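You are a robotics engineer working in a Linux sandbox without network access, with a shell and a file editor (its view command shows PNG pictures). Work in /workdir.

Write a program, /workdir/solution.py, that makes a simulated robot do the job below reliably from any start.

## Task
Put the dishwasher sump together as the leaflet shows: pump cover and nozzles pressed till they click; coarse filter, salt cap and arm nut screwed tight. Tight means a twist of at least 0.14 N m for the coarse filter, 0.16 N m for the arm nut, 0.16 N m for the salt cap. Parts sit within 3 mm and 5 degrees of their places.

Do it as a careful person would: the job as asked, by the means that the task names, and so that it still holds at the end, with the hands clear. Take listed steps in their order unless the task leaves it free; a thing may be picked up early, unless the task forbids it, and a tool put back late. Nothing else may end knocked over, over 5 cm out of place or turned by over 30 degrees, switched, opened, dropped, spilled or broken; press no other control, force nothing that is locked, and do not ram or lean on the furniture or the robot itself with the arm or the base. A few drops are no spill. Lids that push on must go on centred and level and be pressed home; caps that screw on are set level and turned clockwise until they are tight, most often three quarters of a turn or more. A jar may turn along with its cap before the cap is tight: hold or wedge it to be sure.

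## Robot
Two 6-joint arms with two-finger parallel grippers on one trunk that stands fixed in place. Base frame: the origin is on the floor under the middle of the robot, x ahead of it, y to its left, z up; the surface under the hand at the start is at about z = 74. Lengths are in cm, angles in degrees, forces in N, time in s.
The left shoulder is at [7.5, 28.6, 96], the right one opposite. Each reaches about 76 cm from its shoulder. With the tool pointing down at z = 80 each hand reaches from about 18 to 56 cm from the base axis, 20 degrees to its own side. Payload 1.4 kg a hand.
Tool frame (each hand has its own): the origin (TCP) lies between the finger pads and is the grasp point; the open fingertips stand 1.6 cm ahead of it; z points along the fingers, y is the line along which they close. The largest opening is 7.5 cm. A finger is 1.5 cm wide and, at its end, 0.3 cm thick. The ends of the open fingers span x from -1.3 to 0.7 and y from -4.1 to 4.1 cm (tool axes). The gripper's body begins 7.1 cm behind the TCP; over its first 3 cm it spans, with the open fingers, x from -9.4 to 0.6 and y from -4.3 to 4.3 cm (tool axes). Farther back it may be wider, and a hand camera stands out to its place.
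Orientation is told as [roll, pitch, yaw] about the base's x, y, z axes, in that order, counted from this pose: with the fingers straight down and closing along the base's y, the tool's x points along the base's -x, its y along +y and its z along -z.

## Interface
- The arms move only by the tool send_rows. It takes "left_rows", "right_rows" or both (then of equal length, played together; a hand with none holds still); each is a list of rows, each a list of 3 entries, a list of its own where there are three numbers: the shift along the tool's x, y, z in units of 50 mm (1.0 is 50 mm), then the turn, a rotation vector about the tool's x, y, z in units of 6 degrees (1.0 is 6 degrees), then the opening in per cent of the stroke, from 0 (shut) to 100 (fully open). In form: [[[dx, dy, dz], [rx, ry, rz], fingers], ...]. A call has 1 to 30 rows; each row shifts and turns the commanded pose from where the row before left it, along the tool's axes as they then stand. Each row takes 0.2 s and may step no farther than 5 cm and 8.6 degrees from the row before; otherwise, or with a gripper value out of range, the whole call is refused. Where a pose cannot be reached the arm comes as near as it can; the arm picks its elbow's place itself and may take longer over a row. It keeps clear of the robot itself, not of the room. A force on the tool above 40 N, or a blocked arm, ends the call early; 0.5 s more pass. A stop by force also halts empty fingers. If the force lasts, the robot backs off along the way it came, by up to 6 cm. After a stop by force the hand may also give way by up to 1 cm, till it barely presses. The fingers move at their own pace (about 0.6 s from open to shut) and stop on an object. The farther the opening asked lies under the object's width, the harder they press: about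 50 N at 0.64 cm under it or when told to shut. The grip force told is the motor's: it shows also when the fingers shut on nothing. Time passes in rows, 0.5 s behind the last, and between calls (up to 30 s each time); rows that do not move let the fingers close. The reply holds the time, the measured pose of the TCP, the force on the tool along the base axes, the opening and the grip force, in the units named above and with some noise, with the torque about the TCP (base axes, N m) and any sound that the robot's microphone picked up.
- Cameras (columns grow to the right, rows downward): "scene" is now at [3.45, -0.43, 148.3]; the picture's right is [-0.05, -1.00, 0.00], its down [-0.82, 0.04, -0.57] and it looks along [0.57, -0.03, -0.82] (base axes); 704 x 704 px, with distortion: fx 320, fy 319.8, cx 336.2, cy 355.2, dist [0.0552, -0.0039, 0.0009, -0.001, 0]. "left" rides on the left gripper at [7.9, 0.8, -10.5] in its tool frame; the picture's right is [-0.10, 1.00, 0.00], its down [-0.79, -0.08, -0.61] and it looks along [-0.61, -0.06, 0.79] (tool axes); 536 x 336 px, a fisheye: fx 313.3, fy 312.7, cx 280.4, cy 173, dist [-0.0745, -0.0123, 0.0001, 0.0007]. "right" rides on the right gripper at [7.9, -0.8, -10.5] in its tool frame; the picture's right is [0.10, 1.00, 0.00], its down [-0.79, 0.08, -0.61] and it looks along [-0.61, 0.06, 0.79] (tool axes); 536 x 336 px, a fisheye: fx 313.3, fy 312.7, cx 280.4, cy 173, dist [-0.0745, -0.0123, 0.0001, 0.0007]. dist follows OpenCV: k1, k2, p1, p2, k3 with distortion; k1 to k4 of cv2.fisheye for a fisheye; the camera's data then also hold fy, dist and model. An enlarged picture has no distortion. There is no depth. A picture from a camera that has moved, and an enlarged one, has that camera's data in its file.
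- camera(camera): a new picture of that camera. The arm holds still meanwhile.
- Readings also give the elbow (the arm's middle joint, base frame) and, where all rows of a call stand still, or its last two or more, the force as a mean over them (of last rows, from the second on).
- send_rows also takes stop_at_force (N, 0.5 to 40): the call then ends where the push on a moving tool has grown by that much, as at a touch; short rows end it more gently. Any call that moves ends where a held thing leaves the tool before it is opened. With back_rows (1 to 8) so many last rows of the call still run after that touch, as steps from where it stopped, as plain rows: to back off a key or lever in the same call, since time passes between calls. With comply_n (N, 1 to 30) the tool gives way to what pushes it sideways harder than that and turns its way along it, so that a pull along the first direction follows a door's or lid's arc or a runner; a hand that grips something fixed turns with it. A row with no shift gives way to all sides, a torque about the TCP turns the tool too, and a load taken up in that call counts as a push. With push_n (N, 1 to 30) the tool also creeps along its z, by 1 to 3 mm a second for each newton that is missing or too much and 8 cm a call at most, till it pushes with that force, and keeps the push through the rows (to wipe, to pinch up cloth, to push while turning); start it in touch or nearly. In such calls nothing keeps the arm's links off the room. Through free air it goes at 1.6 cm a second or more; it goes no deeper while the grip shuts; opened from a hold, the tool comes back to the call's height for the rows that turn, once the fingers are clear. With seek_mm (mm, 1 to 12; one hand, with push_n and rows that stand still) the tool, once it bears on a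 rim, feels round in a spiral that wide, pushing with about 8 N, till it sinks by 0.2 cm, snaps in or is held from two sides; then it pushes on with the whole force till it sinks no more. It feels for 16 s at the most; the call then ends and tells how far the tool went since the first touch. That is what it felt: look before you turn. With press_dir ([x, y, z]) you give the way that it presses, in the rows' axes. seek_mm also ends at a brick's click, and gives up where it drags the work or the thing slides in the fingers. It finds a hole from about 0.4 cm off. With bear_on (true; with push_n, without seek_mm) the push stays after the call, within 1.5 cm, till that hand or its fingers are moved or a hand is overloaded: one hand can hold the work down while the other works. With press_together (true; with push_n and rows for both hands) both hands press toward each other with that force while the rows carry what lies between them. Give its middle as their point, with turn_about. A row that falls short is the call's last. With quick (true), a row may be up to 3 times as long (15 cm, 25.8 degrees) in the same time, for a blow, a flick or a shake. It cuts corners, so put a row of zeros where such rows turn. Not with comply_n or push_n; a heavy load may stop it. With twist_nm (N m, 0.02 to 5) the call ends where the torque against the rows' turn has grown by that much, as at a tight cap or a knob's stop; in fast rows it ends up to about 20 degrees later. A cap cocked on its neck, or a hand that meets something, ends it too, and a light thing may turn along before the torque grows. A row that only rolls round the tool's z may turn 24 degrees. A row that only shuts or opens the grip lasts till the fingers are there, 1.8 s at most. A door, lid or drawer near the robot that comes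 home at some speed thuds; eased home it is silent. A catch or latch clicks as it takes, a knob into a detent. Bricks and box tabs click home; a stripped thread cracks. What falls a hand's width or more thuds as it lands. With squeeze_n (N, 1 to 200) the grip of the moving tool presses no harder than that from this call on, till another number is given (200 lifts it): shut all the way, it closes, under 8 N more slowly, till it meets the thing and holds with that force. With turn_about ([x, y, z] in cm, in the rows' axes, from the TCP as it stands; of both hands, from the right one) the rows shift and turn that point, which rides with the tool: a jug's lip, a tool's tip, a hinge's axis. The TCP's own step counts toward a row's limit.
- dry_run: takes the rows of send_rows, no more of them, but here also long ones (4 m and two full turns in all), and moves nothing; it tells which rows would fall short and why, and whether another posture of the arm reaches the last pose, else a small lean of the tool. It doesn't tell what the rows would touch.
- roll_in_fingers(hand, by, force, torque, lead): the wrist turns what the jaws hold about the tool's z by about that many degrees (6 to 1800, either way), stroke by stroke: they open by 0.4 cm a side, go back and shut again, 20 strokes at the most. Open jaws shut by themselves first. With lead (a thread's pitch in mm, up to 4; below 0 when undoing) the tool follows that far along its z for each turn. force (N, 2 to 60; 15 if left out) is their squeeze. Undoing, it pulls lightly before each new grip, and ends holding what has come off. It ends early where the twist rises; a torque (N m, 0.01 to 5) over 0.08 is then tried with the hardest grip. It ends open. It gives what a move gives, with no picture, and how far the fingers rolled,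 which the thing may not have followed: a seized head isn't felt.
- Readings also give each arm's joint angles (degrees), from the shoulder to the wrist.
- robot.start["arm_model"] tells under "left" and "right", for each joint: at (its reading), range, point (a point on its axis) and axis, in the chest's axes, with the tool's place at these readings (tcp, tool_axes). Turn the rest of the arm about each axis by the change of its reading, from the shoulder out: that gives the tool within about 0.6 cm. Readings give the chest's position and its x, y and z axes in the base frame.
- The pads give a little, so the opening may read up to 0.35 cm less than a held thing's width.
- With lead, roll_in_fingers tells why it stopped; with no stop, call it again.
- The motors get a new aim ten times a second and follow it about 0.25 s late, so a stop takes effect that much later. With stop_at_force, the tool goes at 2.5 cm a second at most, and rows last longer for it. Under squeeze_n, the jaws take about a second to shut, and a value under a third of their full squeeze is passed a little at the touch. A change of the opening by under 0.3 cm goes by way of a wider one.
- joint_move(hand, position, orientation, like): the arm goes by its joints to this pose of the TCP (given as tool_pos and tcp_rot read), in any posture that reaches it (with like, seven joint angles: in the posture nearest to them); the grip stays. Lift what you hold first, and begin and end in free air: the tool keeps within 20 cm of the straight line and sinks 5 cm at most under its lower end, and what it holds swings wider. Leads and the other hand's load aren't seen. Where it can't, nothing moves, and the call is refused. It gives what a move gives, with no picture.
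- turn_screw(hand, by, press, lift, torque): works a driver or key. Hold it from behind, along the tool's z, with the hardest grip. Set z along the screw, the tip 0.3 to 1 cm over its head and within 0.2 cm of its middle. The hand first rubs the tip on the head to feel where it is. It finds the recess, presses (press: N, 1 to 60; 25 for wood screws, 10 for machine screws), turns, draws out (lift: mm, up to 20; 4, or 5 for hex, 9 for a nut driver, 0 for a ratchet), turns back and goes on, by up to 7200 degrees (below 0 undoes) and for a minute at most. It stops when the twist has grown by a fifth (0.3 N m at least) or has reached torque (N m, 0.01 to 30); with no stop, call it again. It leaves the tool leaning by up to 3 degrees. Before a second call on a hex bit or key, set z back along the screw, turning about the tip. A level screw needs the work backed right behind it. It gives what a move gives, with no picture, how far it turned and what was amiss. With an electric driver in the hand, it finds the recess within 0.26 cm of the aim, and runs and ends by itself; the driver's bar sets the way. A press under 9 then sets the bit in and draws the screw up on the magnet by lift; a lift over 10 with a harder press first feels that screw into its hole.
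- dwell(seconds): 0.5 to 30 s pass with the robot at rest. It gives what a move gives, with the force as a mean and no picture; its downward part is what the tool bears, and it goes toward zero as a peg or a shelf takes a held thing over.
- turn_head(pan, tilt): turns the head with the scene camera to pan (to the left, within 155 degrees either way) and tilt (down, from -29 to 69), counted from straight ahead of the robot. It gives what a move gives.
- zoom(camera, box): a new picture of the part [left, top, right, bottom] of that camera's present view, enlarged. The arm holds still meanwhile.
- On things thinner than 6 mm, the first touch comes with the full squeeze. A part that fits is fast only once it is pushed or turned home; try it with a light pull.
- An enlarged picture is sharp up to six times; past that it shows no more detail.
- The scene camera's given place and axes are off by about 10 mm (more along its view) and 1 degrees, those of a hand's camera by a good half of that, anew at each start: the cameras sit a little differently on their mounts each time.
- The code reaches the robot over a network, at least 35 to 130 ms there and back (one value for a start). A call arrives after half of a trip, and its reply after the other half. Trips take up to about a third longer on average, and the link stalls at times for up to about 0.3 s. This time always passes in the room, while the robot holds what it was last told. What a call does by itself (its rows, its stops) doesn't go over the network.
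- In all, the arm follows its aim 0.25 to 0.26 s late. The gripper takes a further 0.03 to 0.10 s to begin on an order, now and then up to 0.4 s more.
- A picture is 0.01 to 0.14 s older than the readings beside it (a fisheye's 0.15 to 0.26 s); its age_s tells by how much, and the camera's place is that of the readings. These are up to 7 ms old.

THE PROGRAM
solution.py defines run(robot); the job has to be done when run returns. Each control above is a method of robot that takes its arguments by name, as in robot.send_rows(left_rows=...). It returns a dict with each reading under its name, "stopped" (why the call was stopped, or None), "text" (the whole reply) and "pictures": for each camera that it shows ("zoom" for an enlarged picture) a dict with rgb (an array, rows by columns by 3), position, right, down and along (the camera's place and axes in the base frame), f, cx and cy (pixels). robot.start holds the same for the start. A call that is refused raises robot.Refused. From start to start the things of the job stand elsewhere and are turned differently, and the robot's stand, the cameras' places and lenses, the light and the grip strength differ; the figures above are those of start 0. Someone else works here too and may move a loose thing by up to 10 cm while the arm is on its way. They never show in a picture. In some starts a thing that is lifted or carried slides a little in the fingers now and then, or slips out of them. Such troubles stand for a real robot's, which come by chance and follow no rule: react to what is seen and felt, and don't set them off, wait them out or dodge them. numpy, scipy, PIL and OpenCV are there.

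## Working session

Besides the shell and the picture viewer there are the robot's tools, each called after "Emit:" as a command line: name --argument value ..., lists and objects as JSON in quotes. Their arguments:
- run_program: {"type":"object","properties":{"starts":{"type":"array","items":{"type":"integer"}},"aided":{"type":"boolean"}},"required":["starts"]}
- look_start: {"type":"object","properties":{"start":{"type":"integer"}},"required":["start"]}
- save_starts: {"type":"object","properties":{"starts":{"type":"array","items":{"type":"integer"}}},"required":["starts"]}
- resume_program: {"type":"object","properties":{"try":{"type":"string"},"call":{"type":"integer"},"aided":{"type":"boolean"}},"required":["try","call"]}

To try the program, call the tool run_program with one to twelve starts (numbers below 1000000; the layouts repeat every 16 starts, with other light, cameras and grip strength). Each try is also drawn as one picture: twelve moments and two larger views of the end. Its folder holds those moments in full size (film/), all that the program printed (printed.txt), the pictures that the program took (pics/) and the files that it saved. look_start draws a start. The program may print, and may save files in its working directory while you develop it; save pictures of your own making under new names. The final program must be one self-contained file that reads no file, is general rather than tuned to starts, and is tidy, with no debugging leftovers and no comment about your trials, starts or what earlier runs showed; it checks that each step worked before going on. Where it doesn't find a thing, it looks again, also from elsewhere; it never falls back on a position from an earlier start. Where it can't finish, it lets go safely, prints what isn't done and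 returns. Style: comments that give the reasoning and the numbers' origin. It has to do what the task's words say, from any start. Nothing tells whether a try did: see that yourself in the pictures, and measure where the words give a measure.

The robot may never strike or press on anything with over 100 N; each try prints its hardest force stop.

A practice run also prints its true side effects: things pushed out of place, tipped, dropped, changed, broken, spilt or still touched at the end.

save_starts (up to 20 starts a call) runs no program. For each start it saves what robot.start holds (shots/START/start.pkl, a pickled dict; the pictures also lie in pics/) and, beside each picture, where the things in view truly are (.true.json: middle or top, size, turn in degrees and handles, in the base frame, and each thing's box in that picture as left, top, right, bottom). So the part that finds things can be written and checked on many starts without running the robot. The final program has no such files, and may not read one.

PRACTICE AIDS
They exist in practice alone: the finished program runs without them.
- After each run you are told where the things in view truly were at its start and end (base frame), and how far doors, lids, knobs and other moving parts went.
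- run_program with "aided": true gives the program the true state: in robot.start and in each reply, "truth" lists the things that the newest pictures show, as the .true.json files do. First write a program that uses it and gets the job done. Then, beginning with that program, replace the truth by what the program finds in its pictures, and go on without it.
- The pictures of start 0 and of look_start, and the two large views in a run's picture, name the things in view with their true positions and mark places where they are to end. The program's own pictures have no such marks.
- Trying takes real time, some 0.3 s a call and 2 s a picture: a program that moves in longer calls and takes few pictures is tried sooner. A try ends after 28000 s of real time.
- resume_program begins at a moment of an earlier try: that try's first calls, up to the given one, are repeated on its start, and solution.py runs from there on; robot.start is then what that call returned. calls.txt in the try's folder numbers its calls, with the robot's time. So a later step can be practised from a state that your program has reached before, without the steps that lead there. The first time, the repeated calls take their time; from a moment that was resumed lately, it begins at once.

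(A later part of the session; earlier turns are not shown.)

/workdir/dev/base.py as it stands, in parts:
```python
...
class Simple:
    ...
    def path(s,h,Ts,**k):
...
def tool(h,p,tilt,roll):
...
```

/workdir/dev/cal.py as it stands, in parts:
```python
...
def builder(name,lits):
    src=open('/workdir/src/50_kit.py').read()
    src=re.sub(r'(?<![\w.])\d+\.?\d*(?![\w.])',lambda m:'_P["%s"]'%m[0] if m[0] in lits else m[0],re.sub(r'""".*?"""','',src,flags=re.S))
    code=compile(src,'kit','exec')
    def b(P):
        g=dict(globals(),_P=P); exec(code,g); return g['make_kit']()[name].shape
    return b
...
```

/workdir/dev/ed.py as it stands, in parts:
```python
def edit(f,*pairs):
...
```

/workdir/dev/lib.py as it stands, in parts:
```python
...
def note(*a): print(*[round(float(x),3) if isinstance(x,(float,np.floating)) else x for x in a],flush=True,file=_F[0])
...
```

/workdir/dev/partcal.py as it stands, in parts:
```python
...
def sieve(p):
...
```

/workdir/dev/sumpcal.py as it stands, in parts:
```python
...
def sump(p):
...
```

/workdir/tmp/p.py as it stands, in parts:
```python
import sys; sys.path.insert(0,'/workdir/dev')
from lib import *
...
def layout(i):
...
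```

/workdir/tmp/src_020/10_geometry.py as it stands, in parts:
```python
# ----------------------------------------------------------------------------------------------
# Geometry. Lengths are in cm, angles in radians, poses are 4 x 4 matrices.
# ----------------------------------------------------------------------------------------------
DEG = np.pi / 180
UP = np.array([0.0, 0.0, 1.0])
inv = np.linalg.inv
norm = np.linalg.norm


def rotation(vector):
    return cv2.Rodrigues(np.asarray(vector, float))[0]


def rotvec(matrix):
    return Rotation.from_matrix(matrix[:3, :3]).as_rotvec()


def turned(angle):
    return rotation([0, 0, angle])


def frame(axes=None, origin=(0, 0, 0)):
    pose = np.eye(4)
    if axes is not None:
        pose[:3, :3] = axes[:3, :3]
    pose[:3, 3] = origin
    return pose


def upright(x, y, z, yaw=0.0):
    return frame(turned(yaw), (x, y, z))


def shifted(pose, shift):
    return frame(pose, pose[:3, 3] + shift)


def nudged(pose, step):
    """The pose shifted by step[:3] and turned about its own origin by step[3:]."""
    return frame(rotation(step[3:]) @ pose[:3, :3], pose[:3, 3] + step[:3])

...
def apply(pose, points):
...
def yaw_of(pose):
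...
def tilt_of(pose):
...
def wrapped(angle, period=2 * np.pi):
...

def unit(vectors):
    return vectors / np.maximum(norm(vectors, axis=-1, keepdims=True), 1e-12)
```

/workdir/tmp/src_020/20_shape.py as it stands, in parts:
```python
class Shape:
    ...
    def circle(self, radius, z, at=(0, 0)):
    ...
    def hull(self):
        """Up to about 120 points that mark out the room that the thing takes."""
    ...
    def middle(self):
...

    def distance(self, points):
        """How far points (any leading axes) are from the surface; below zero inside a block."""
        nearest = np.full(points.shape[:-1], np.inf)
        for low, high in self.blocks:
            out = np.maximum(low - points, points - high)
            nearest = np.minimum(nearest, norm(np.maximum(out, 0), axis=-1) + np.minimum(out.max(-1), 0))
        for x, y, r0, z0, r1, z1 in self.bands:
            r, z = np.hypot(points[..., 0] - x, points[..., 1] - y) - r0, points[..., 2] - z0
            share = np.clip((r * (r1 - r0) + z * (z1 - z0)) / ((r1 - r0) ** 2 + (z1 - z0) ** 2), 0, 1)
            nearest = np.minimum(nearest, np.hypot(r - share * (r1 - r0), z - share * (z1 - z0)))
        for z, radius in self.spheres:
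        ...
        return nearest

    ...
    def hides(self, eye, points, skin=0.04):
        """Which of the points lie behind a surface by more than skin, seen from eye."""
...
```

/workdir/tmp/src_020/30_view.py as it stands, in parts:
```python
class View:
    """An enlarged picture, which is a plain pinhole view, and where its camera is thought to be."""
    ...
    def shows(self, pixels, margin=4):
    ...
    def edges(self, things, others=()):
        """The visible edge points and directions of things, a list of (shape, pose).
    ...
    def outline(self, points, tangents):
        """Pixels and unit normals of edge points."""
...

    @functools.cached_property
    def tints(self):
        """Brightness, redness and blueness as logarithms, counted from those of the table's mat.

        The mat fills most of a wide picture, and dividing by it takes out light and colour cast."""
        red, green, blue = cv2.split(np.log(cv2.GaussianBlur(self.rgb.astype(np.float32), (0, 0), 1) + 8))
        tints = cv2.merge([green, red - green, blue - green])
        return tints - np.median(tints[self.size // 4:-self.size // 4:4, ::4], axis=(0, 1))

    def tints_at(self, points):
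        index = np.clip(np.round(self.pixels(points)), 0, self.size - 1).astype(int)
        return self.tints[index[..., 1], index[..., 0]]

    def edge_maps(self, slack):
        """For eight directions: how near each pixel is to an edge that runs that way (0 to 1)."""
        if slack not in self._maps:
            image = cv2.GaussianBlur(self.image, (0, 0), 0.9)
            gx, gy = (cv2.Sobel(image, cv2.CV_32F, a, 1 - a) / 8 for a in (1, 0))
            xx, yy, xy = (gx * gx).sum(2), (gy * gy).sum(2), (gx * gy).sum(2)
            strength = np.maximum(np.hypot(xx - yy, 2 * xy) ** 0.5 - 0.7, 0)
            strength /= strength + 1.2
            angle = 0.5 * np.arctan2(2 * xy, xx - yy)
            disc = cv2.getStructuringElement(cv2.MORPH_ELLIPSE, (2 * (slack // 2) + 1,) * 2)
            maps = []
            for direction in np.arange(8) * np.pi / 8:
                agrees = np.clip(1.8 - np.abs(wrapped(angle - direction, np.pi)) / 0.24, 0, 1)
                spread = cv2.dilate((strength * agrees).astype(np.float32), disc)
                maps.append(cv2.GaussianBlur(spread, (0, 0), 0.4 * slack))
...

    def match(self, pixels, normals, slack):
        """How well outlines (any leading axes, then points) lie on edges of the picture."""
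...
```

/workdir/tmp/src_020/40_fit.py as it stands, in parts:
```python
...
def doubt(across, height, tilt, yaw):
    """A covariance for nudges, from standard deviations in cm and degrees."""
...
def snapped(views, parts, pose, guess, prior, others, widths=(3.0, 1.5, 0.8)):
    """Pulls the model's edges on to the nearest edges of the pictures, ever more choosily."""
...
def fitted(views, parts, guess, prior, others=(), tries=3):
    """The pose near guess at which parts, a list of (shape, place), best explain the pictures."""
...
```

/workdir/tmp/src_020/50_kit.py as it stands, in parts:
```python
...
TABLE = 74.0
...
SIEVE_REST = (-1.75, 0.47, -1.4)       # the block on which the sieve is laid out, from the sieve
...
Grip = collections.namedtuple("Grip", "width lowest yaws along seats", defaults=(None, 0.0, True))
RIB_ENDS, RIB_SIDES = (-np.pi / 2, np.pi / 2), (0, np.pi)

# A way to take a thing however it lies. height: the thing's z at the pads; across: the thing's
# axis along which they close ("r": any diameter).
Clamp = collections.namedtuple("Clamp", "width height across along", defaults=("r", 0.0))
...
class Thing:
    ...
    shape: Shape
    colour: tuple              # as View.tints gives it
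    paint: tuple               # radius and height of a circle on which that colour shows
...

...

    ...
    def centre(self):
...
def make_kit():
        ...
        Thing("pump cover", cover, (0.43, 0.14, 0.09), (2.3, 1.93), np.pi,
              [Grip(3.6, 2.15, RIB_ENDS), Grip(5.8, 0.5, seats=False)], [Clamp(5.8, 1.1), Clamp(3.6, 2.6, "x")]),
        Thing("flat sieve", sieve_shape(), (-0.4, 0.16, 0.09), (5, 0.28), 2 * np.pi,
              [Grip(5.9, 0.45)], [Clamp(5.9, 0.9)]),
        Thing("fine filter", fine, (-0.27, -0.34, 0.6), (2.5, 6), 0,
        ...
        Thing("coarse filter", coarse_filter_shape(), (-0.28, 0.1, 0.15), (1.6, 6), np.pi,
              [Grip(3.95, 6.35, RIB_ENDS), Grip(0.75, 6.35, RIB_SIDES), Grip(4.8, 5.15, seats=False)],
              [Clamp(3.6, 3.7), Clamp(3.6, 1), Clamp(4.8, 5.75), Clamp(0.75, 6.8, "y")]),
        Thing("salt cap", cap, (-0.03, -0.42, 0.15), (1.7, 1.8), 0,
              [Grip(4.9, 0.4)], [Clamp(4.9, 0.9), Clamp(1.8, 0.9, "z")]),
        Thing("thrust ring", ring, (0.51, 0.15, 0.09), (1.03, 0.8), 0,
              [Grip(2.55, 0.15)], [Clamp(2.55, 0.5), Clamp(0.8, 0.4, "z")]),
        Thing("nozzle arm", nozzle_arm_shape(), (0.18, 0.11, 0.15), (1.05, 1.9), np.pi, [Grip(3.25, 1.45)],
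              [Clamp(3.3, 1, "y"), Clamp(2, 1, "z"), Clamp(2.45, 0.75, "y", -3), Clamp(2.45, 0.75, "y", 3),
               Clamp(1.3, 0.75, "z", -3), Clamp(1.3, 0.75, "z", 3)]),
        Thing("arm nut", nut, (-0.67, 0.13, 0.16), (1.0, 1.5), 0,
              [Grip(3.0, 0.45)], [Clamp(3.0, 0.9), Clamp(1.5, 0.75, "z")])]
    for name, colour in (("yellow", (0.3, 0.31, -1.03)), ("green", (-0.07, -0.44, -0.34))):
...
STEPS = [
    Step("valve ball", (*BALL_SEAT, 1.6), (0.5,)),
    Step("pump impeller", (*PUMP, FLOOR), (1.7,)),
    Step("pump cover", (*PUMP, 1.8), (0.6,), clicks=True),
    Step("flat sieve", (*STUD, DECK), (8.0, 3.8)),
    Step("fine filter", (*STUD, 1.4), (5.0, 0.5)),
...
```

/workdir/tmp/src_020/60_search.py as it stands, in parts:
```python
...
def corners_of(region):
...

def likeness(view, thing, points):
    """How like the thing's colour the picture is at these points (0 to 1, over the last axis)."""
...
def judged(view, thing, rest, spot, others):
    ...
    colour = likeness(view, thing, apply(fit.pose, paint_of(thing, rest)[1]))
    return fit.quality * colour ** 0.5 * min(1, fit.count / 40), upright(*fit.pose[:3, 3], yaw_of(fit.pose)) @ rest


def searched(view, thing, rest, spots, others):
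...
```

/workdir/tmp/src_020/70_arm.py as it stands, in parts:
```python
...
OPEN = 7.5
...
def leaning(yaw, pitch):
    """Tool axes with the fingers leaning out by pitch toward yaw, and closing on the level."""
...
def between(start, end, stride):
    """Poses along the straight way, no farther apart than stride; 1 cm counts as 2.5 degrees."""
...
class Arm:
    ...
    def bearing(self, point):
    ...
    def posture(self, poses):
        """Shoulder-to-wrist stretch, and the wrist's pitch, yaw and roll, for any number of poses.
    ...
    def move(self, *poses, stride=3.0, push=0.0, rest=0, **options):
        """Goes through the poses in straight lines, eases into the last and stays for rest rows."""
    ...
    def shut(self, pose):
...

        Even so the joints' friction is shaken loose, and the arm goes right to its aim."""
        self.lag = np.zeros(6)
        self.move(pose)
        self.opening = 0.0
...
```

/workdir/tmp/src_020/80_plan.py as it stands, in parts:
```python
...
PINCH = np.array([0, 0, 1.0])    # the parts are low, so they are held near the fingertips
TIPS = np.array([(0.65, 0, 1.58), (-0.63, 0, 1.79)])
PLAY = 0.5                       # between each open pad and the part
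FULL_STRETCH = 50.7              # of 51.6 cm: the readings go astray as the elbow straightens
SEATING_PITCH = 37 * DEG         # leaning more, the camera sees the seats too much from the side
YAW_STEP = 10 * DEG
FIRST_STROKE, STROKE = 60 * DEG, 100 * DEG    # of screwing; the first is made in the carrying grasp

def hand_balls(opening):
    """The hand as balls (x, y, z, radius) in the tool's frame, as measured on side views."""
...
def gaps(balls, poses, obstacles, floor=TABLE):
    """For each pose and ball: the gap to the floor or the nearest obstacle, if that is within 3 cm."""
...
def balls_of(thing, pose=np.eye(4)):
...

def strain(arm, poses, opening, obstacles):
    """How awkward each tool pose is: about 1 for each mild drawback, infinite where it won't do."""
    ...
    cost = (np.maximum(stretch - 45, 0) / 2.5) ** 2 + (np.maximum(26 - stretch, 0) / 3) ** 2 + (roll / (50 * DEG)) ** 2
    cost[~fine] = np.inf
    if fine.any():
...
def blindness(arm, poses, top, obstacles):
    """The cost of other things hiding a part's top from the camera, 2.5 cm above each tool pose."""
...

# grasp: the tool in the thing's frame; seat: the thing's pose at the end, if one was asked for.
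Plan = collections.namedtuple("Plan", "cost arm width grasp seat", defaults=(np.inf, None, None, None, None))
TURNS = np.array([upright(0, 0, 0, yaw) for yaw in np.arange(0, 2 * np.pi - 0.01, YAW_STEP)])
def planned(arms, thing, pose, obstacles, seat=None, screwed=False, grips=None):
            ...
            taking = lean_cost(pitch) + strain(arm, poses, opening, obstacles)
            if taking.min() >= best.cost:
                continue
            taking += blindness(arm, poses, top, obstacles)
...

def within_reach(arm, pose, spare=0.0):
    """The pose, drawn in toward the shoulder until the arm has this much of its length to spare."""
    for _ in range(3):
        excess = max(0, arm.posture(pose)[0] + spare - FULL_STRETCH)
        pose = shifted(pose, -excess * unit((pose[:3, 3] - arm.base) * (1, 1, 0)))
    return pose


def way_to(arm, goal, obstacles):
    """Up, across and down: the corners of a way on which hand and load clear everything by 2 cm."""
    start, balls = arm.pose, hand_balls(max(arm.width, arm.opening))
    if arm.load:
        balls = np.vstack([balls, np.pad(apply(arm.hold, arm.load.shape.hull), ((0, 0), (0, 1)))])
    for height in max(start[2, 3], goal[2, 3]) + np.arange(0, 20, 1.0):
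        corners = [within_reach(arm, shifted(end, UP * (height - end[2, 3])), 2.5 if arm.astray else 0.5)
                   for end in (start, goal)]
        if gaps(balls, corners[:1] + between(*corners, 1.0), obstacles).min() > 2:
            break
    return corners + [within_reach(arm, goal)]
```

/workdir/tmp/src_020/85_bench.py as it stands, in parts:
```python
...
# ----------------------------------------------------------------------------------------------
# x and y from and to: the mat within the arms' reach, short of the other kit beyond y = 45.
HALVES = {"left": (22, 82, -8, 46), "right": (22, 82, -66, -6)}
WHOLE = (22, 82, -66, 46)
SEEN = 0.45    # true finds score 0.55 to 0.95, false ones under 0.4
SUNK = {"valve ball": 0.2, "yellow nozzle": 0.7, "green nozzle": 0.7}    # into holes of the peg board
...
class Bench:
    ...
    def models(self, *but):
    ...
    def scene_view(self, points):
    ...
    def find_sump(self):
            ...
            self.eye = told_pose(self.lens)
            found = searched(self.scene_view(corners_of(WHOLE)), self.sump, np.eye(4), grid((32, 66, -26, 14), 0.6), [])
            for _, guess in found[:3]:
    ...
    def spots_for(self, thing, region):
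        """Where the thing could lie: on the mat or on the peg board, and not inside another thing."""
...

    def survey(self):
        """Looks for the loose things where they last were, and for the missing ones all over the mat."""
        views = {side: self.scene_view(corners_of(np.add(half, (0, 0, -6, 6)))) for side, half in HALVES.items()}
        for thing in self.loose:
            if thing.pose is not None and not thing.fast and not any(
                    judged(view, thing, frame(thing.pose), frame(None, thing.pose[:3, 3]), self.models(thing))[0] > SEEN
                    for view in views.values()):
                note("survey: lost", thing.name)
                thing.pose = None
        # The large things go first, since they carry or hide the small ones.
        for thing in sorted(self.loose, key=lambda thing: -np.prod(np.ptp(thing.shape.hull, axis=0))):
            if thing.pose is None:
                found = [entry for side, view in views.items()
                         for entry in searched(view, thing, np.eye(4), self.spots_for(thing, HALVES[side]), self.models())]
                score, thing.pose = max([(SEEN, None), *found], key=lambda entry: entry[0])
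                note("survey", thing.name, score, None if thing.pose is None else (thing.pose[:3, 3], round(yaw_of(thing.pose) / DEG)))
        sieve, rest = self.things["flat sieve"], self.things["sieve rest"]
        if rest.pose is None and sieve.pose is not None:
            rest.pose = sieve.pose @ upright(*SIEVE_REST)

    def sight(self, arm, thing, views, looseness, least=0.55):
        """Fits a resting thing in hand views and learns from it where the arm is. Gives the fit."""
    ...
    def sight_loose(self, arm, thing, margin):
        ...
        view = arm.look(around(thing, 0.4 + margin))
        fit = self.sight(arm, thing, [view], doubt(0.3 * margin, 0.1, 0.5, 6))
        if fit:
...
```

```bash
cd /workdir && python - <<'EOF'
import sys; sys.path.insert(0,'/workdir/dev')
from ed import *
# ---- arm
between('70_arm.py','''        Even so the joints' friction is shaken loose''','''        self.move(pose)''','''        Even so it shakes the joints loose, and about a third of the lag, which was friction, goes."""
        self.lag = 0.65 * self.lag
''')
# ---- shape
edit('20_shape.py','''    def distance(self, points):''','''    @functools.cached_property
    def size(self):
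        return norm(self.hull - self.middle, axis=1).max()

    def centred(self, axes, centre):
        return frame(axes, centre - axes[:3, :3] @ self.middle)

    def lying(self, axes, spot):
        """The pose with these axes in which it touches the level of spot, its middle over that."""
        depth = -((np.vstack([self.points, self.hull]) - self.middle) @ axes[2, :3]).min()
        return self.centred(axes, spot + depth * UP)

    def distance(self, points):''')
# ---- view
between('30_view.py','''    @functools.cached_property
    def tints''','''    def edge_maps''','''    @functools.cached_property
    def tints(self):
        """Brightness, redness and blueness as logarithms."""
        red, green, blue = cv2.split(np.log(cv2.GaussianBlur(self.rgb.astype(np.float32), (0, 0), 1) + 8))
        return cv2.merge([green, red - green, blue - green])

    @functools.cached_property
    def mat(self):
        """The tints of the table's mat, which fills most of a wide picture."""
        return np.median(self.tints[self.size // 4:-self.size // 4:4, ::4], axis=(0, 1))

    def tints_at(self, pixels):
        """Counted from those of the mat, which takes out the light and the colour cast."""
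        index = np.clip(np.round(pixels), 0, self.size - 1).astype(int)
        return self.tints[index[..., 1], index[..., 0]] - self.mat

    def likeness(self, colour, pixels, shade=0.35):
        """How like the colour the picture is at these pixels (0 to 1, over the last axis but one)."""
        miss = self.tints_at(pixels) - colour
        leeway = 0.06 + 0.3 * norm(colour[1:])    # a glint pales a strong colour
        hue = np.exp(-0.5 * (miss[..., 1:] ** 2).sum(-1) / leeway ** 2).mean(-1)
        return hue * np.exp(-0.5 * (miss[..., 0].mean(-1) / shade) ** 2)

    def lattice(self, step):
        return np.mgrid[:self.size:step, :self.size:step].T

''')
# ---- kit
edit('50_kit.py','as View.tints gives it','as View.tints_at gives it',
'[Clamp(5.8, 1.1), Clamp(3.6, 2.6, "x")]','[Clamp(5.8, 1.1)]',
'[Grip(5.9, 0.45)], [Clamp(5.9, 0.9)]','[Grip(5.9, 0.45, PAST_SIEVE), Grip(5.9, 0.45, seats=False)]',
'Grip(3.95, 6.35','Grip(4.0, 6.35',
', Clamp(4.8, 5.75), Clamp(0.75, 6.8, "y")]',', Clamp(4.8, 5.75)]',
'[Clamp(4.9, 0.9), Clamp(1.8, 0.9, "z")]','[Clamp(4.9, 0.9)]',
'[Clamp(2.55, 0.5), Clamp(0.8, 0.4, "z")]','[Clamp(2.55, 0.4)]',
'[Grip(3.0, 0.45)], [Clamp(3.0, 0.9), Clamp(1.5, 0.75, "z")]','[Grip(2.95, 0.58)], [Clamp(2.95, 0.9)]',
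'Grip(3.25, 1.45)','Grip(3.35, 1.45)',
'''[Clamp(3.3, 1, "y"), Clamp(2, 1, "z"), Clamp(2.45, 0.75, "y", -3), Clamp(2.45, 0.75, "y", 3),
               Clamp(1.3, 0.75, "z", -3), Clamp(1.3, 0.75, "z", 3)]),''','''[Clamp(width, 0.7, across, x) for width, across in ((2.55, "y"), (1.4, "z")) for x in (-6, -3, 3, 6)]),''',
'''RIB_ENDS, RIB_SIDES = (-np.pi / 2, np.pi / 2), (0, np.pi)
''','''RIB_ENDS, RIB_SIDES = (-np.pi / 2, np.pi / 2), (0, np.pi)
PAST_SIEVE = tuple(np.arange(50, 131, 10) * DEG)    # at other yaws the sieve hides the sump from the camera
''')
# ---- search
between('60_search.py','def likeness(',None,'''def cube(centre, half):
    return centre + half * np.array(list(itertools.product((-1, 1), repeat=3)))


def paint_of(thing):
    """Points at which the upright thing shows its colour: a small ring, and a stricter set."""
    shape, (radius, height) = thing.shape, thing.paint
    angle = np.arange(20) * np.pi / 10
    ring = np.c_[radius * np.cos(angle), radius * np.sin(angle), 0 * angle + height]
    if shape.reach < 5:
        return ring, ring
    # A long thing must show its colour all along its border: the sieve's holes alone have enough
    # edges to match any outline.
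    top = shape.hull[np.abs(shape.hull[:, 2] - height) < 0.7]
    return ring, top - 0.5 * np.sign(top) * (1, 1, 0)


def judged(view, thing, pose, others):
    """How well the picture shows the thing standing about as pose (0 to 1), and its better pose."""
    fit = snapped([view], [(thing.shape, np.eye(4))], pose, pose, doubt(0.4, 0.02, 0.2, 6), others)
    colour = view.likeness(thing.colour, view.pixels(apply(fit.pose, paint_of(thing)[1])))
    return fit.quality * colour ** 0.5 * min(1, fit.count / 40), upright(*fit.pose[:3, 3], yaw_of(fit.pose))


def searched(view, thing, spots, others):
    """Tries the upright thing on all spots and turned every way. Gives the best (score, pose)s."""
    ring, paint = paint_of(thing)
    colour = view.likeness(thing.colour, view.pixels(spots[:, None] + ring))
    spots = spots[np.argsort(-colour)[:min(2500, (colour > max(0.25, 0.6 * colour.max())).sum())]]
    reach, random, tried = thing.shape.reach, np.random.default_rng(0), []
    tiles = np.floor(spots[:, :2] / (12 + 3 * reach)) @ (1, 100)    # within a tile the same edges show
    for tile, yaw in itertools.product(np.unique(tiles), np.arange(0, thing.period + 1e-6, 0.6 / reach)):
        here = spots[tiles == tile]
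        colour = view.likeness(thing.colour, view.pixels(here[:, None] + paint[::len(paint) // 25 + 1] @ turned(-yaw)))
        here, colour = here[colour > 0.4], colour[colour > 0.4]
        if not len(here):
            continue
        points, tangents = view.edges([(thing.shape, upright(*here[0], yaw))])
        if len(points) < 12:
            continue
        some = random.permutation(len(points))[:70]
        normals = view.outline(points[some], tangents[some])[1]
        pixels = view.pixels(points[some] + (here - here[0])[:, None])
        scores = view.match(pixels, normals, 5 if reach > 5 else 3) * colour ** 0.5
        tried += [(scores[index], *here[index], yaw) for index in np.argsort(-scores)[:40]]
    tried, found = np.array(sorted(tried, reverse=True)), []
    while len(tried) and len(found) < 5:
        found.append(judged(view, thing, upright(*tried[0, 1:]), others))
        apart = tried - tried[0]
        tried = tried[(norm(apart[:, 1:3], axis=1) > 0.8 + 0.1 * reach)
                      | (np.abs(wrapped(apart[:, 4], thing.period or 1)) > 0.5)]
    return best_first(found)
''')
edit('10_geometry.py','''def unit(vectors):''','''def best_first(entries):
    """Entries that begin with their score, sorted by it."""
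    return sorted(entries, key=lambda entry: -entry[0])


def unit(vectors):''')
# ---- plan
between('80_plan.py','def strain(','''    cost[~fine] = np.inf''','''def feasible(arm, poses, margin=7 * DEG):
    """Whether the wrist keeps this far inside its joints' ranges; folded tighter, the arm meets itself."""
    stretch, pitch, yaw, roll = arm.posture(poses)
    return ((np.abs(pitch) < 88 * DEG - margin) & (np.abs(yaw) < 82 * DEG - margin)
            & (np.abs(roll) < 113 * DEG - margin) & (stretch > 20) & (stretch < FULL_STRETCH)
            & (norm((poses @ arm.mount)[:, :2, 3] - arm.base[:2], axis=1) > 14))


def strain(arm, poses, opening, obstacles):
    """How awkward each tool pose is: about 1 for each mild drawback, infinite where it won't do."""
    poses = np.asarray(poses)
    stretch, pitch, _, roll = arm.posture(poses)
    fine = feasible(arm, poses)
    cost = ((np.maximum(stretch - 45, 0) / 2.5) ** 2 + (np.maximum(26 - stretch, 0) / 3) ** 2
            + (roll / (50 * DEG)) ** 2 + (np.maximum(pitch - 74 * DEG, 0) / (7 * DEG)) ** 2)
''')
between('80_plan.py','def within_reach(',None,'''def within_reach(arm, pose, spare=0.0):
    """The pose, drawn in until the arm has this much length to spare, and leant out to ease the wrist."""
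    ahead = unit((pose[:3, 3] - arm.base) * (1, 1, 0))
    for _ in range(4):
        stretch, pitch = arm.posture(pose)[:2]
        far, bent = max(0, stretch + spare - FULL_STRETCH), max(0, pitch - (86 - 3 * spare) * DEG)
        if not far and not bent:
            break
        pose = nudged(pose, np.r_[-far * ahead, 0.7 * bent * np.cross(ahead, UP)])
    return pose


def way_to(arm, goal, obstacles):
    """Up, across and down: poses along a way on which hand and load clear everything by 2 cm."""
    start, balls = arm.pose, hand_balls(max(arm.width, arm.opening))
    if arm.load:
        balls = np.vstack([balls, balls_of(arm.load, arm.hold)])
    for height in max(start[2, 3], goal[2, 3]) + np.arange(0, 20, 1.0):
        up, over = (within_reach(arm, shifted(end, UP * (height - end[2, 3])), 2.5 if arm.astray else 0.5)
                    for end in (start, goal))
        across = between(up, over, 1.0)
        if not feasible(arm, np.array(across), 0).all():    # then by way of an easy pose
            halfway = turned(arm.bearing((up + over)[:3, 3] / 2)) @ (42, 0, height) + arm.base
            easy = within_reach(arm, frame(leaning(arm.bearing(halfway), 35 * DEG), halfway), 3)
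            across = between(up, easy, 1.0) + between(easy, over, 1.0)
        if gaps(balls, [up, *across], obstacles).min() > 2:
            break
    way = [*between(start, up, 2.8), *across[1:-1:2], over, *between(over, goal, 2.8)]
    return [within_reach(arm, pose) for pose in way]
''')
edit('80_plan.py','''# grasp: the tool in the thing's frame;''','''def way_out(tool):
    """The most upward direction in which the open fingers slide off what lies between them."""
    return unit(UP - tool[2, 1] * tool[:3, 1])


# grasp: the tool in the thing's frame;''',
'''            if taking.min() >= best.cost:
''','''            taking[np.abs(poses[:, 2, 1]) > ASKEW] = np.inf
            if taking.min() >= best.cost:
''','''YAW_STEP = 10 * DEG
''','''ASKEW = np.sin(27 * DEG)         # closing less level than this, the fingers cannot come from above
YAW_STEP = 10 * DEG
''')
open('/workdir/src/82_stray.py','w').write('''

# ----------------------------------------------------------------------------------------------
# A part that has slipped out of the fingers may lie anywhere and any way up.
# ----------------------------------------------------------------------------------------------
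# x and y from and to: the mat within the arms' reach, short of the other kit beyond y = 45.
WHOLE = (16, 82, -66, 46)


def surface_at(view, pixel, obstacles):
    """Where the ray through the pixel first meets a known thing or the table."""
    end = view.ground(pixel, TABLE)
    points = end + np.arange(20, -0.1, -0.2)[:, None] * unit(view.pose[:3, 3] - end)
    return points[(gaps(np.pad(points, ((0, 0), (0, 1))), [np.eye(4)], obstacles)[0] < 0.11).argmax()]


def clues(view, thing, obstacles, before=None):
    """Where a wide picture has a patch like the thing, that is new or that nothing known accounts for."""
    pixels = view.lattice(3)
    ground = view.ground(pixels, TABLE)
    within = ((ground[..., :2] > WHOLE[::2]) & (ground[..., :2] < WHOLE[1::2])).all(-1) & view.shows(pixels)
    bare = within.copy()
    for shape, pose in obstacles:
        bare[bare] = ~shape.hides(apply(inv(pose), view.pose[:3, 3]), apply(inv(pose), ground[bare]))
    if bare.sum() < 100:
        return []
    changed = 0
    if before is None:    # the greener half of what is left is the mat; the rest may be the leaflet
        tints = view.tints[::3, ::3][bare]
        view.mat = np.median(tints[tints[:, 1] <= np.median(tints[:, 1])], axis=0)
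    else:                 # the cameras' grain stays under 0.08
        changed = np.clip((norm((view.tints - before.tints)[::3, ::3] * (0.5, 1, 1), axis=2) - 0.08) / 0.1, 0, 1)
    alike = view.likeness(thing.colour, pixels[:, :, None], 0.7)
    patches = within * ((0.1 + 0.2 * bare + changed) * alike + 0.15 * changed)
    scale = view.f / norm(ground[within].mean(0) - view.pose[:3, 3]) / 3
    patches, found = cv2.GaussianBlur(patches, (0, 0), 0.5 * thing.shape.size * scale), []
    for _ in range(4):
        place = cv2.minMaxLoc(patches)[3]
        cv2.circle(patches, place, int((thing.shape.size + 1.5) * scale), 0, -1)
        point = surface_at(view, 3 * np.array(place), obstacles)
        found.append(point + unit(view.pose[:3, 3] - point) * min(thing.shape.middle[2], thing.shape.reach))
    return found


def rated(view, thing, fits):
    """(score, pose)s, the best first: for edges found, for their number, and for the colour inside."""
    most, found = max([fit.count for fit in fits], default=0) + 1, []
    for fit in fits:
        inside = apply(fit.pose, 0.75 * thing.shape.hull + 0.25 * thing.shape.middle)
        colour = view.likeness(thing.colour, view.pixels(inside), 0.9)
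        found.append((fit.quality * (fit.count / most) ** 0.2 * colour ** 0.3, fit.pose))
    return best_first(found)


def tumbled(view, thing, centre, leeway, obstacles):
    """Tries the thing every way up, its middle within leeway of centre. Gives the best (score, pose)s.

    A turn about the line of sight hides no edge, so each aspect's edges are worked out only once."""
    shape, ray, random = thing.shape, unit(centre - view.pose[:3, 3]), np.random.default_rng(0)
    scale = view.f / norm(centre - view.pose[:3, 3])
    slack = max(5, int(min(0.14 * shape.size, 0.45) * scale) | 1)
    steps = np.arange(-leeway * scale, leeway * scale, 0.7 * slack)
    shifts = np.array(list(itertools.product(steps, steps)))
    facing = Rotation.align_vectors([-ray], [UP])[0].as_matrix()
    tried = []
    for tip in [0] if shape.spheres else np.arange(0, 181, 18) * DEG:
        spins = int(thing.period * np.sin(tip) / (20 * DEG)) + 1
        for spin in np.arange(spins) * thing.period / spins:
            aspect = facing @ rotation([tip, 0, 0]) @ turned(spin)
            points, tangents = view.edges([(shape, shape.centred(aspect, centre))])
            some = random.permutation(len(points))[:60]
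            for angle in np.arange(0, 2 * np.pi, min(15 * DEG, 0.9 / shape.size)) if len(some) > 12 else ():
                turn = rotation(angle * ray)
                pixels, normals = view.outline((points[some] - centre) @ turn.T + centre, tangents[some] @ turn.T)
                scores = view.match(pixels + shifts[:, None], normals, slack) * len(points) ** 0.2
                place = centre + view.pose[:3, :2] @ shifts[scores.argmax()] / scale
                tried.append((scores.max(), shape.centred(turn @ aspect, place)))
    guesses = []
    for _, pose in best_first(tried)[:400]:
        if len(guesses) < 10 and not any(
                pose[:3, 2] @ old[:3, 2] > 0.9 and (not thing.period or abs(pose[:3, 0] @ old[:3, 0]) > 0.9)
                and norm((pose - old)[:3, 3]) < 0.3 * shape.size + 0.5 for old in guesses):
            guesses.append(pose)
    return rated(view, thing, [refitted(view, thing, guess, 0.15, 7, obstacles) for guess in guesses])


def refitted(view, thing, guess, aside, degrees, obstacles):
    """Fits a stray about its middle, allowing for 1 cm of doubt along the line of sight."""
    shape = thing.shape
    ray = unit(apply(guess, shape.middle) - view.pose[:3, 3])
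    prior = doubt(aside, aside, degrees, degrees) + block_diag(np.outer(ray, ray), np.zeros((3, 3)))
    foot = frame(None, -shape.middle)
    fit = fitted([view], [(shape, foot)], guess @ inv(foot), prior, obstacles, tries=2)
    return fit._replace(pose=fit.pose @ foot)


def settled(thing, pose, way, obstacles, most):
    """The pose, slid by up to most against way (or along it) to where it first comes to rest."""
    poses = [shifted(pose, way * step) for step in np.linspace(most, -most, 41)]
    touching = gaps(balls_of(thing), poses, obstacles).min(1) < most / 30
    return poses[touching.argmax()] if touching.any() and not touching[0] else pose


def viewpoints(arm, centre, size, obstacles):
    """The easiest tool poses for looking past the fingers at a thing, from sides 30 degrees apart."""
    axes = [leaning(arm.bearing(centre) + yaw * DEG, pitch * DEG)
            for yaw in range(-90, 91, 15) for pitch in range(-10, 61, 10)]
    poses = np.array([frame(axis, centre - axis @ (0.5, 0, 7 + 1.3 * size)) for axis in axes])
    cost = strain(arm, poses, OPEN, obstacles) + blindness(arm, poses, centre + 0.6 * UP, obstacles) + 6 * poses[:, 2, 2]
    cost[gaps(hand_balls(OPEN), poses, obstacles, centre[2] + min(size, 3)).min(1) < 1] = np.inf
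    rays, chosen = unit(centre - (poses @ arm.mount)[:, :3, 3]), []
    while len(chosen) < 2 and cost.min() < np.inf:
        chosen.append(poses[cost.argmin()])
        cost[rays @ rays[cost.argmin()] > np.cos(30 * DEG)] += 30
    return chosen


def clampings(arm, thing, poses, obstacles):
    """For a thing at poses that differ only in yaw: yields (clamp, grasp, its strain at each pose)."""
    shape, up = thing.shape, poses[0][2, :3]
    points = np.vstack([shape.points, shape.hull])
    floor = (points @ up).min() + 0.2
    for clamp, angle in itertools.product(thing.clamps, np.arange(-180, 180, 3) * DEG):
        spins = upright(0, 0, 0, np.arctan2(up[1], up[0])) @ TURNS if clamp.across == "r" else TURNS[::len(TURNS) // 2]
        grasps = spins @ frame(rotation([90 * DEG * (clamp.across == "z"), 0, 0]) @ leaning(0, angle))
        rise = up @ grasps[:, :3, :3]
        origins = (clamp.along, 0, clamp.height) - grasps[:, :3, :3] @ PINCH
        short = np.maximum(floor - origins @ up - (rise @ TIPS.T).min(1), 0)    # of the fingertips' room
        grasps[:, :3, 3] = origins + short[:, None] * up
        grasps = grasps[(np.abs(rise[:, 1]) < (0.05 if clamp.across == "r" else ASKEW)) & (rise[:, 2] < -0.35)]
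        if not len(grasps):
            continue
        x, y, z = apply(inv(grasps[0]), points).T
        if ((np.abs(y) > clamp.width / 2 + 0.15) & (z < 1.9) & (x < 1) & (x > z - 2.8)).any():
            continue    # a wider part of the thing would come between the fingers
        tools = (poses[None] @ grasps[:, None]).reshape(-1, 4, 4)
        costs = strain(arm, tools, clamp.width + 2 * PLAY, obstacles).reshape(len(grasps), -1)
        for index in np.argsort(costs.min(1))[:2]:
            if costs[index].min() < np.inf:
                yield clamp, grasps[index], costs[index]


def releases(shape):
    """Tilts at which to let a thing go: (cost, tilt, the tilt at which it then comes to rest).

    It falls to where its middle is lowest; the nearer to the brink, the less sure that is."""
    tilts = np.arange(0, 181, 2) * DEG
    rising = np.diff([apply(shape.lying(rotation([tilt, 0, 0]), 0), shape.middle)[2] for tilt in tilts]) > 0
    brink, side, far_brink = [*tilts[1:-1][rising[1:] != rising[:-1]], np.pi, np.pi, np.pi][:3]
    ways = [(20 * share ** 2, sign * (rest + share * (limit - rest)), sign * rest)
            for rest, limit in ((0, brink), (side, far_brink)) for share in (0, 0.25, 0.5, 0.75) for sign in (-1, 1)]
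    return sorted(set(ways))


def righting(arm, thing, spot, obstacles):
    """How to stand a fallen thing up on spot: (plan, the thing's pose when it is let go).

    Near the table the hand can tip a thing by a right angle at most, and only across the arm's
    direction. So one that lies upside down, or the wrong way, is first laid ready on its side."""
    shape, ways = thing.shape, releases(thing.shape)

    def settings(clamp, grip, rests):
        axis = grip[:3, 1] if clamp.across == "r" else np.array([1.0, 0, 0])
        for (cost, tilt, rest), fall in itertools.product(ways, (0, 1)):
            poses = upright(*spot) @ TURNS @ shape.lying(rotation(tilt * axis), fall * UP)
            if (rests or not rest) and gaps(hand_balls(clamp.width + 2 * PLAY), poses[:1] @ grip, []).min() > 0:
                costs = cost + 25 * fall + strain(arm, poses @ grip, clamp.width + 2 * PLAY, obstacles)
                yield costs, poses, rest

    side = upright(*spot) @ TURNS @ shape.lying(rotation([max(way[2] for way in ways), 0, 0]), 0)
    onward = np.full(len(TURNS), 80.0)
    for clamp, grip, taking in clampings(arm, thing, side, obstacles):
        onward = np.minimum(onward, taking + min([way[0].min() for way in settings(clamp, grip, False)], default=80))
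    onward = 10 + np.max([np.roll(onward, slip) for slip in (-1, 0, 1)], axis=0)
    best = Plan(), None
    for clamp, grip, taking in clampings(arm, thing, thing.pose[None], obstacles):
        for costs, poses, rest in settings(clamp, grip, True):
            if rest:
                costs = costs + onward[(poses[:, :2, 2] @ side[:, :2, 2].T).argmax(1)]
            if taking[0] + costs.min() < best[0].cost:
                best = Plan(taking[0] + costs.min(), arm, clamp.width, grip), poses[costs.argmin()]
    return best
''')
# ---- bench
edit('85_bench.py','''# x and y from and to: the mat within the arms' reach, short of the other kit beyond y = 45.
''','','WHOLE = (22, 82, -66, 46)\n','',
'self.sump, np.eye(4), grid','self.sump, grid')
between('85_bench.py','    def survey(','''        sieve, rest = self.things''','''    def survey(self):
        """Looks for the loose things where they last were, and for the missing ones all over the mat."""
        views = {side: self.scene_view(corners_of(np.add(half, (0, 0, -6, 6)))) for side, half in HALVES.items()}
        # The large things go first, since they carry or hide the small ones.
        things = sorted((thing for thing in self.loose if not thing.stray and not thing.fast),
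                        key=lambda thing: -np.prod(np.ptp(thing.shape.hull, axis=0)))
        for thing in things:
            if thing.pose is not None and all(judged(view, thing, thing.pose, self.models(thing))[0] < SEEN
                                              for view in views.values()):
                note("survey: lost", thing.name)
                thing.pose = None
        for thing in things:
            if thing.pose is None:
                found = [entry for side, view in views.items()
                         for entry in searched(view, thing, self.spots_for(thing, HALVES[side]), self.models())]
                thing.pose = best_first([(SEEN, None), *found])[0][1]
                note("survey", thing.name, [round(f[0], 2) for f in best_first(found)[:1]], None if thing.pose is None else (thing.pose[:3, 3], round(yaw_of(thing.pose) / DEG)))
            if thing.pose is not None:
                thing.backdrop = views
''')
edit('85_bench.py','''            rest.pose = sieve.pose @ upright(*SIEVE_REST)
''','''            rest.pose = sieve.pose @ upright(*SIEVE_REST)
        return views
''')
between('85_bench.py','''        fit = self.sight(arm, thing, [view], doubt(0.3 * margin''','''        return fit

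    def sight_placed''','''        fit = self.sight(arm, thing, [view], doubt(0.3 * margin, 0.1, 2 if thing.stray else 0.5, 6))
        if fit:
            axes = fit.pose if thing.stray else turned(yaw_of(fit.pose @ inv(thing.pose))) @ thing.pose[:3, :3]
            thing.pose = thing.shape.centred(axes, apply(fit.pose, thing.shape.middle))
''')
EOF
cat > tmp/r.py <<'EOF'
import sys; sys.path.insert(0,'/workdir/dev'); sys.path.insert(0,'/workdir/tmp')
from p import *
J=layout(0)
for n in [s.part for s in STEPS[1:11]]:
    k=J.things[n]
    if not k.clamps: continue
    W=releases(k.shape); side=max(w[2] for w in W); print(n,sorted({round(abs(w[1])/DEG) for w in W}))
    for tilt,yaw in((side,0),(side,1.5),(np.pi,0)):
        k.pose=k.shape.lying(turned(yaw)@rotation([tilt,0,0]),np.array([45,-30,74.])); t=time.time(); o=[]
        for i in range(3):
            p,pl=righting(J.arms['right'],k,np.array([44,-32,74.]),[J.sump.model])
            if not p.arm: o.append('NONE'); break
            o.append((round(p.cost),round(np.arccos(-(k.pose@p.grasp)[2,2])/DEG),round(np.arccos(-(pl@p.grasp)[2,2])/DEG),round(tilt_of(pl)/DEG)))
            if tilt_of(pl)<side-.02: break
            k.pose=k.shape.lying(rotation(unit(np.cross(UP,pl[:3,2]))*(side-tilt_of(pl)))@pl[:3,:3],np.array([44,-32,74.]))
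        print('  ',round(tilt/DEG),yaw,o,round(time.time()-t))
EOF
python tmp/r.py
```

```text
pump impeller [0, 16, 31, 46, 124, 129, 135, 140]
   124 0 [(13, 40, 53, 31)] 2
   124 1.5 [(25, 10, 10, 124), (12, 40, 53, 31)] 3
   180 0 [(26, 42, 14, 124), (14, 46, 32, 46)] 4
pump cover [0, 16, 32, 48, 90, 92, 93, 94]
   90 0 [(3, 42, 32, 16)] 3
   90 1.5 [(6, 9, 49, 32)] 2
   180 0 [(16, 36, 54, 90), (3, 24, 50, 16)] 4
fine filter [0, 10, 20, 30, 86, 98, 111, 124]
   86 0 [(2, 41, 45, 0)] 4
   86 1.5 [(4, 8, 68, 10)] 3
   180 0 [(15, 54, 40, 86), (3, 11, 65, 10)] 10
coarse filter [0, 6, 13, 20, 84, 96, 109, 122]
   84 0 [(2, 39, 45, 0)] 4
   84 1.5 [(4, 9, 68, 7)] 3
   180 0 [(15, 57, 39, 84), (3, 12, 66, 7)] 9
salt cap [0, 18, 35, 52, 90, 94, 99, 104]
   90 0 [(4, 39, 33, 18)] 2
   90 1.5 [(6, 9, 46, 35)] 2
   180 0 [(19, 33, 57, 90), (3, 21, 51, 18)] 4
thrust ring [0, 19, 38, 57, 90, 94, 99, 104]
   90 0 [(10, 27, 25, 38)] 2
   90 1.5 [(8, 9, 43, 38)] 1
   180 0 [(25, 33, 52, 94), (8, 18, 34, 38)] 3
nozzle arm [0, 14, 27, 40, 76, 87, 98, 109]
   76 0 ['NONE'] 2
   76 1.5 [(35, 14, 63, 27)] 5
   180 0 [(80, 18, 72, 109), (32, 23, 64, 27)] 8
arm nut [0, 20, 40, 60, 90, 96, 103, 110]
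   90 0 [(9, 30, 20, 40)] 2
   90 1.5 [(7, 9, 41, 40)] 2
   180 0 [(23, 33, 50, 96), (7, 18, 32, 40)] 4
green nozzle 1 [0, 6, 11, 16, 62, 63, 65, 67]
   62 0 [(4, 29, 33, 0)] 3
   62 1.5 [(4, 11, 51, 0)] 2
   180 0 ['NONE'] 2
```

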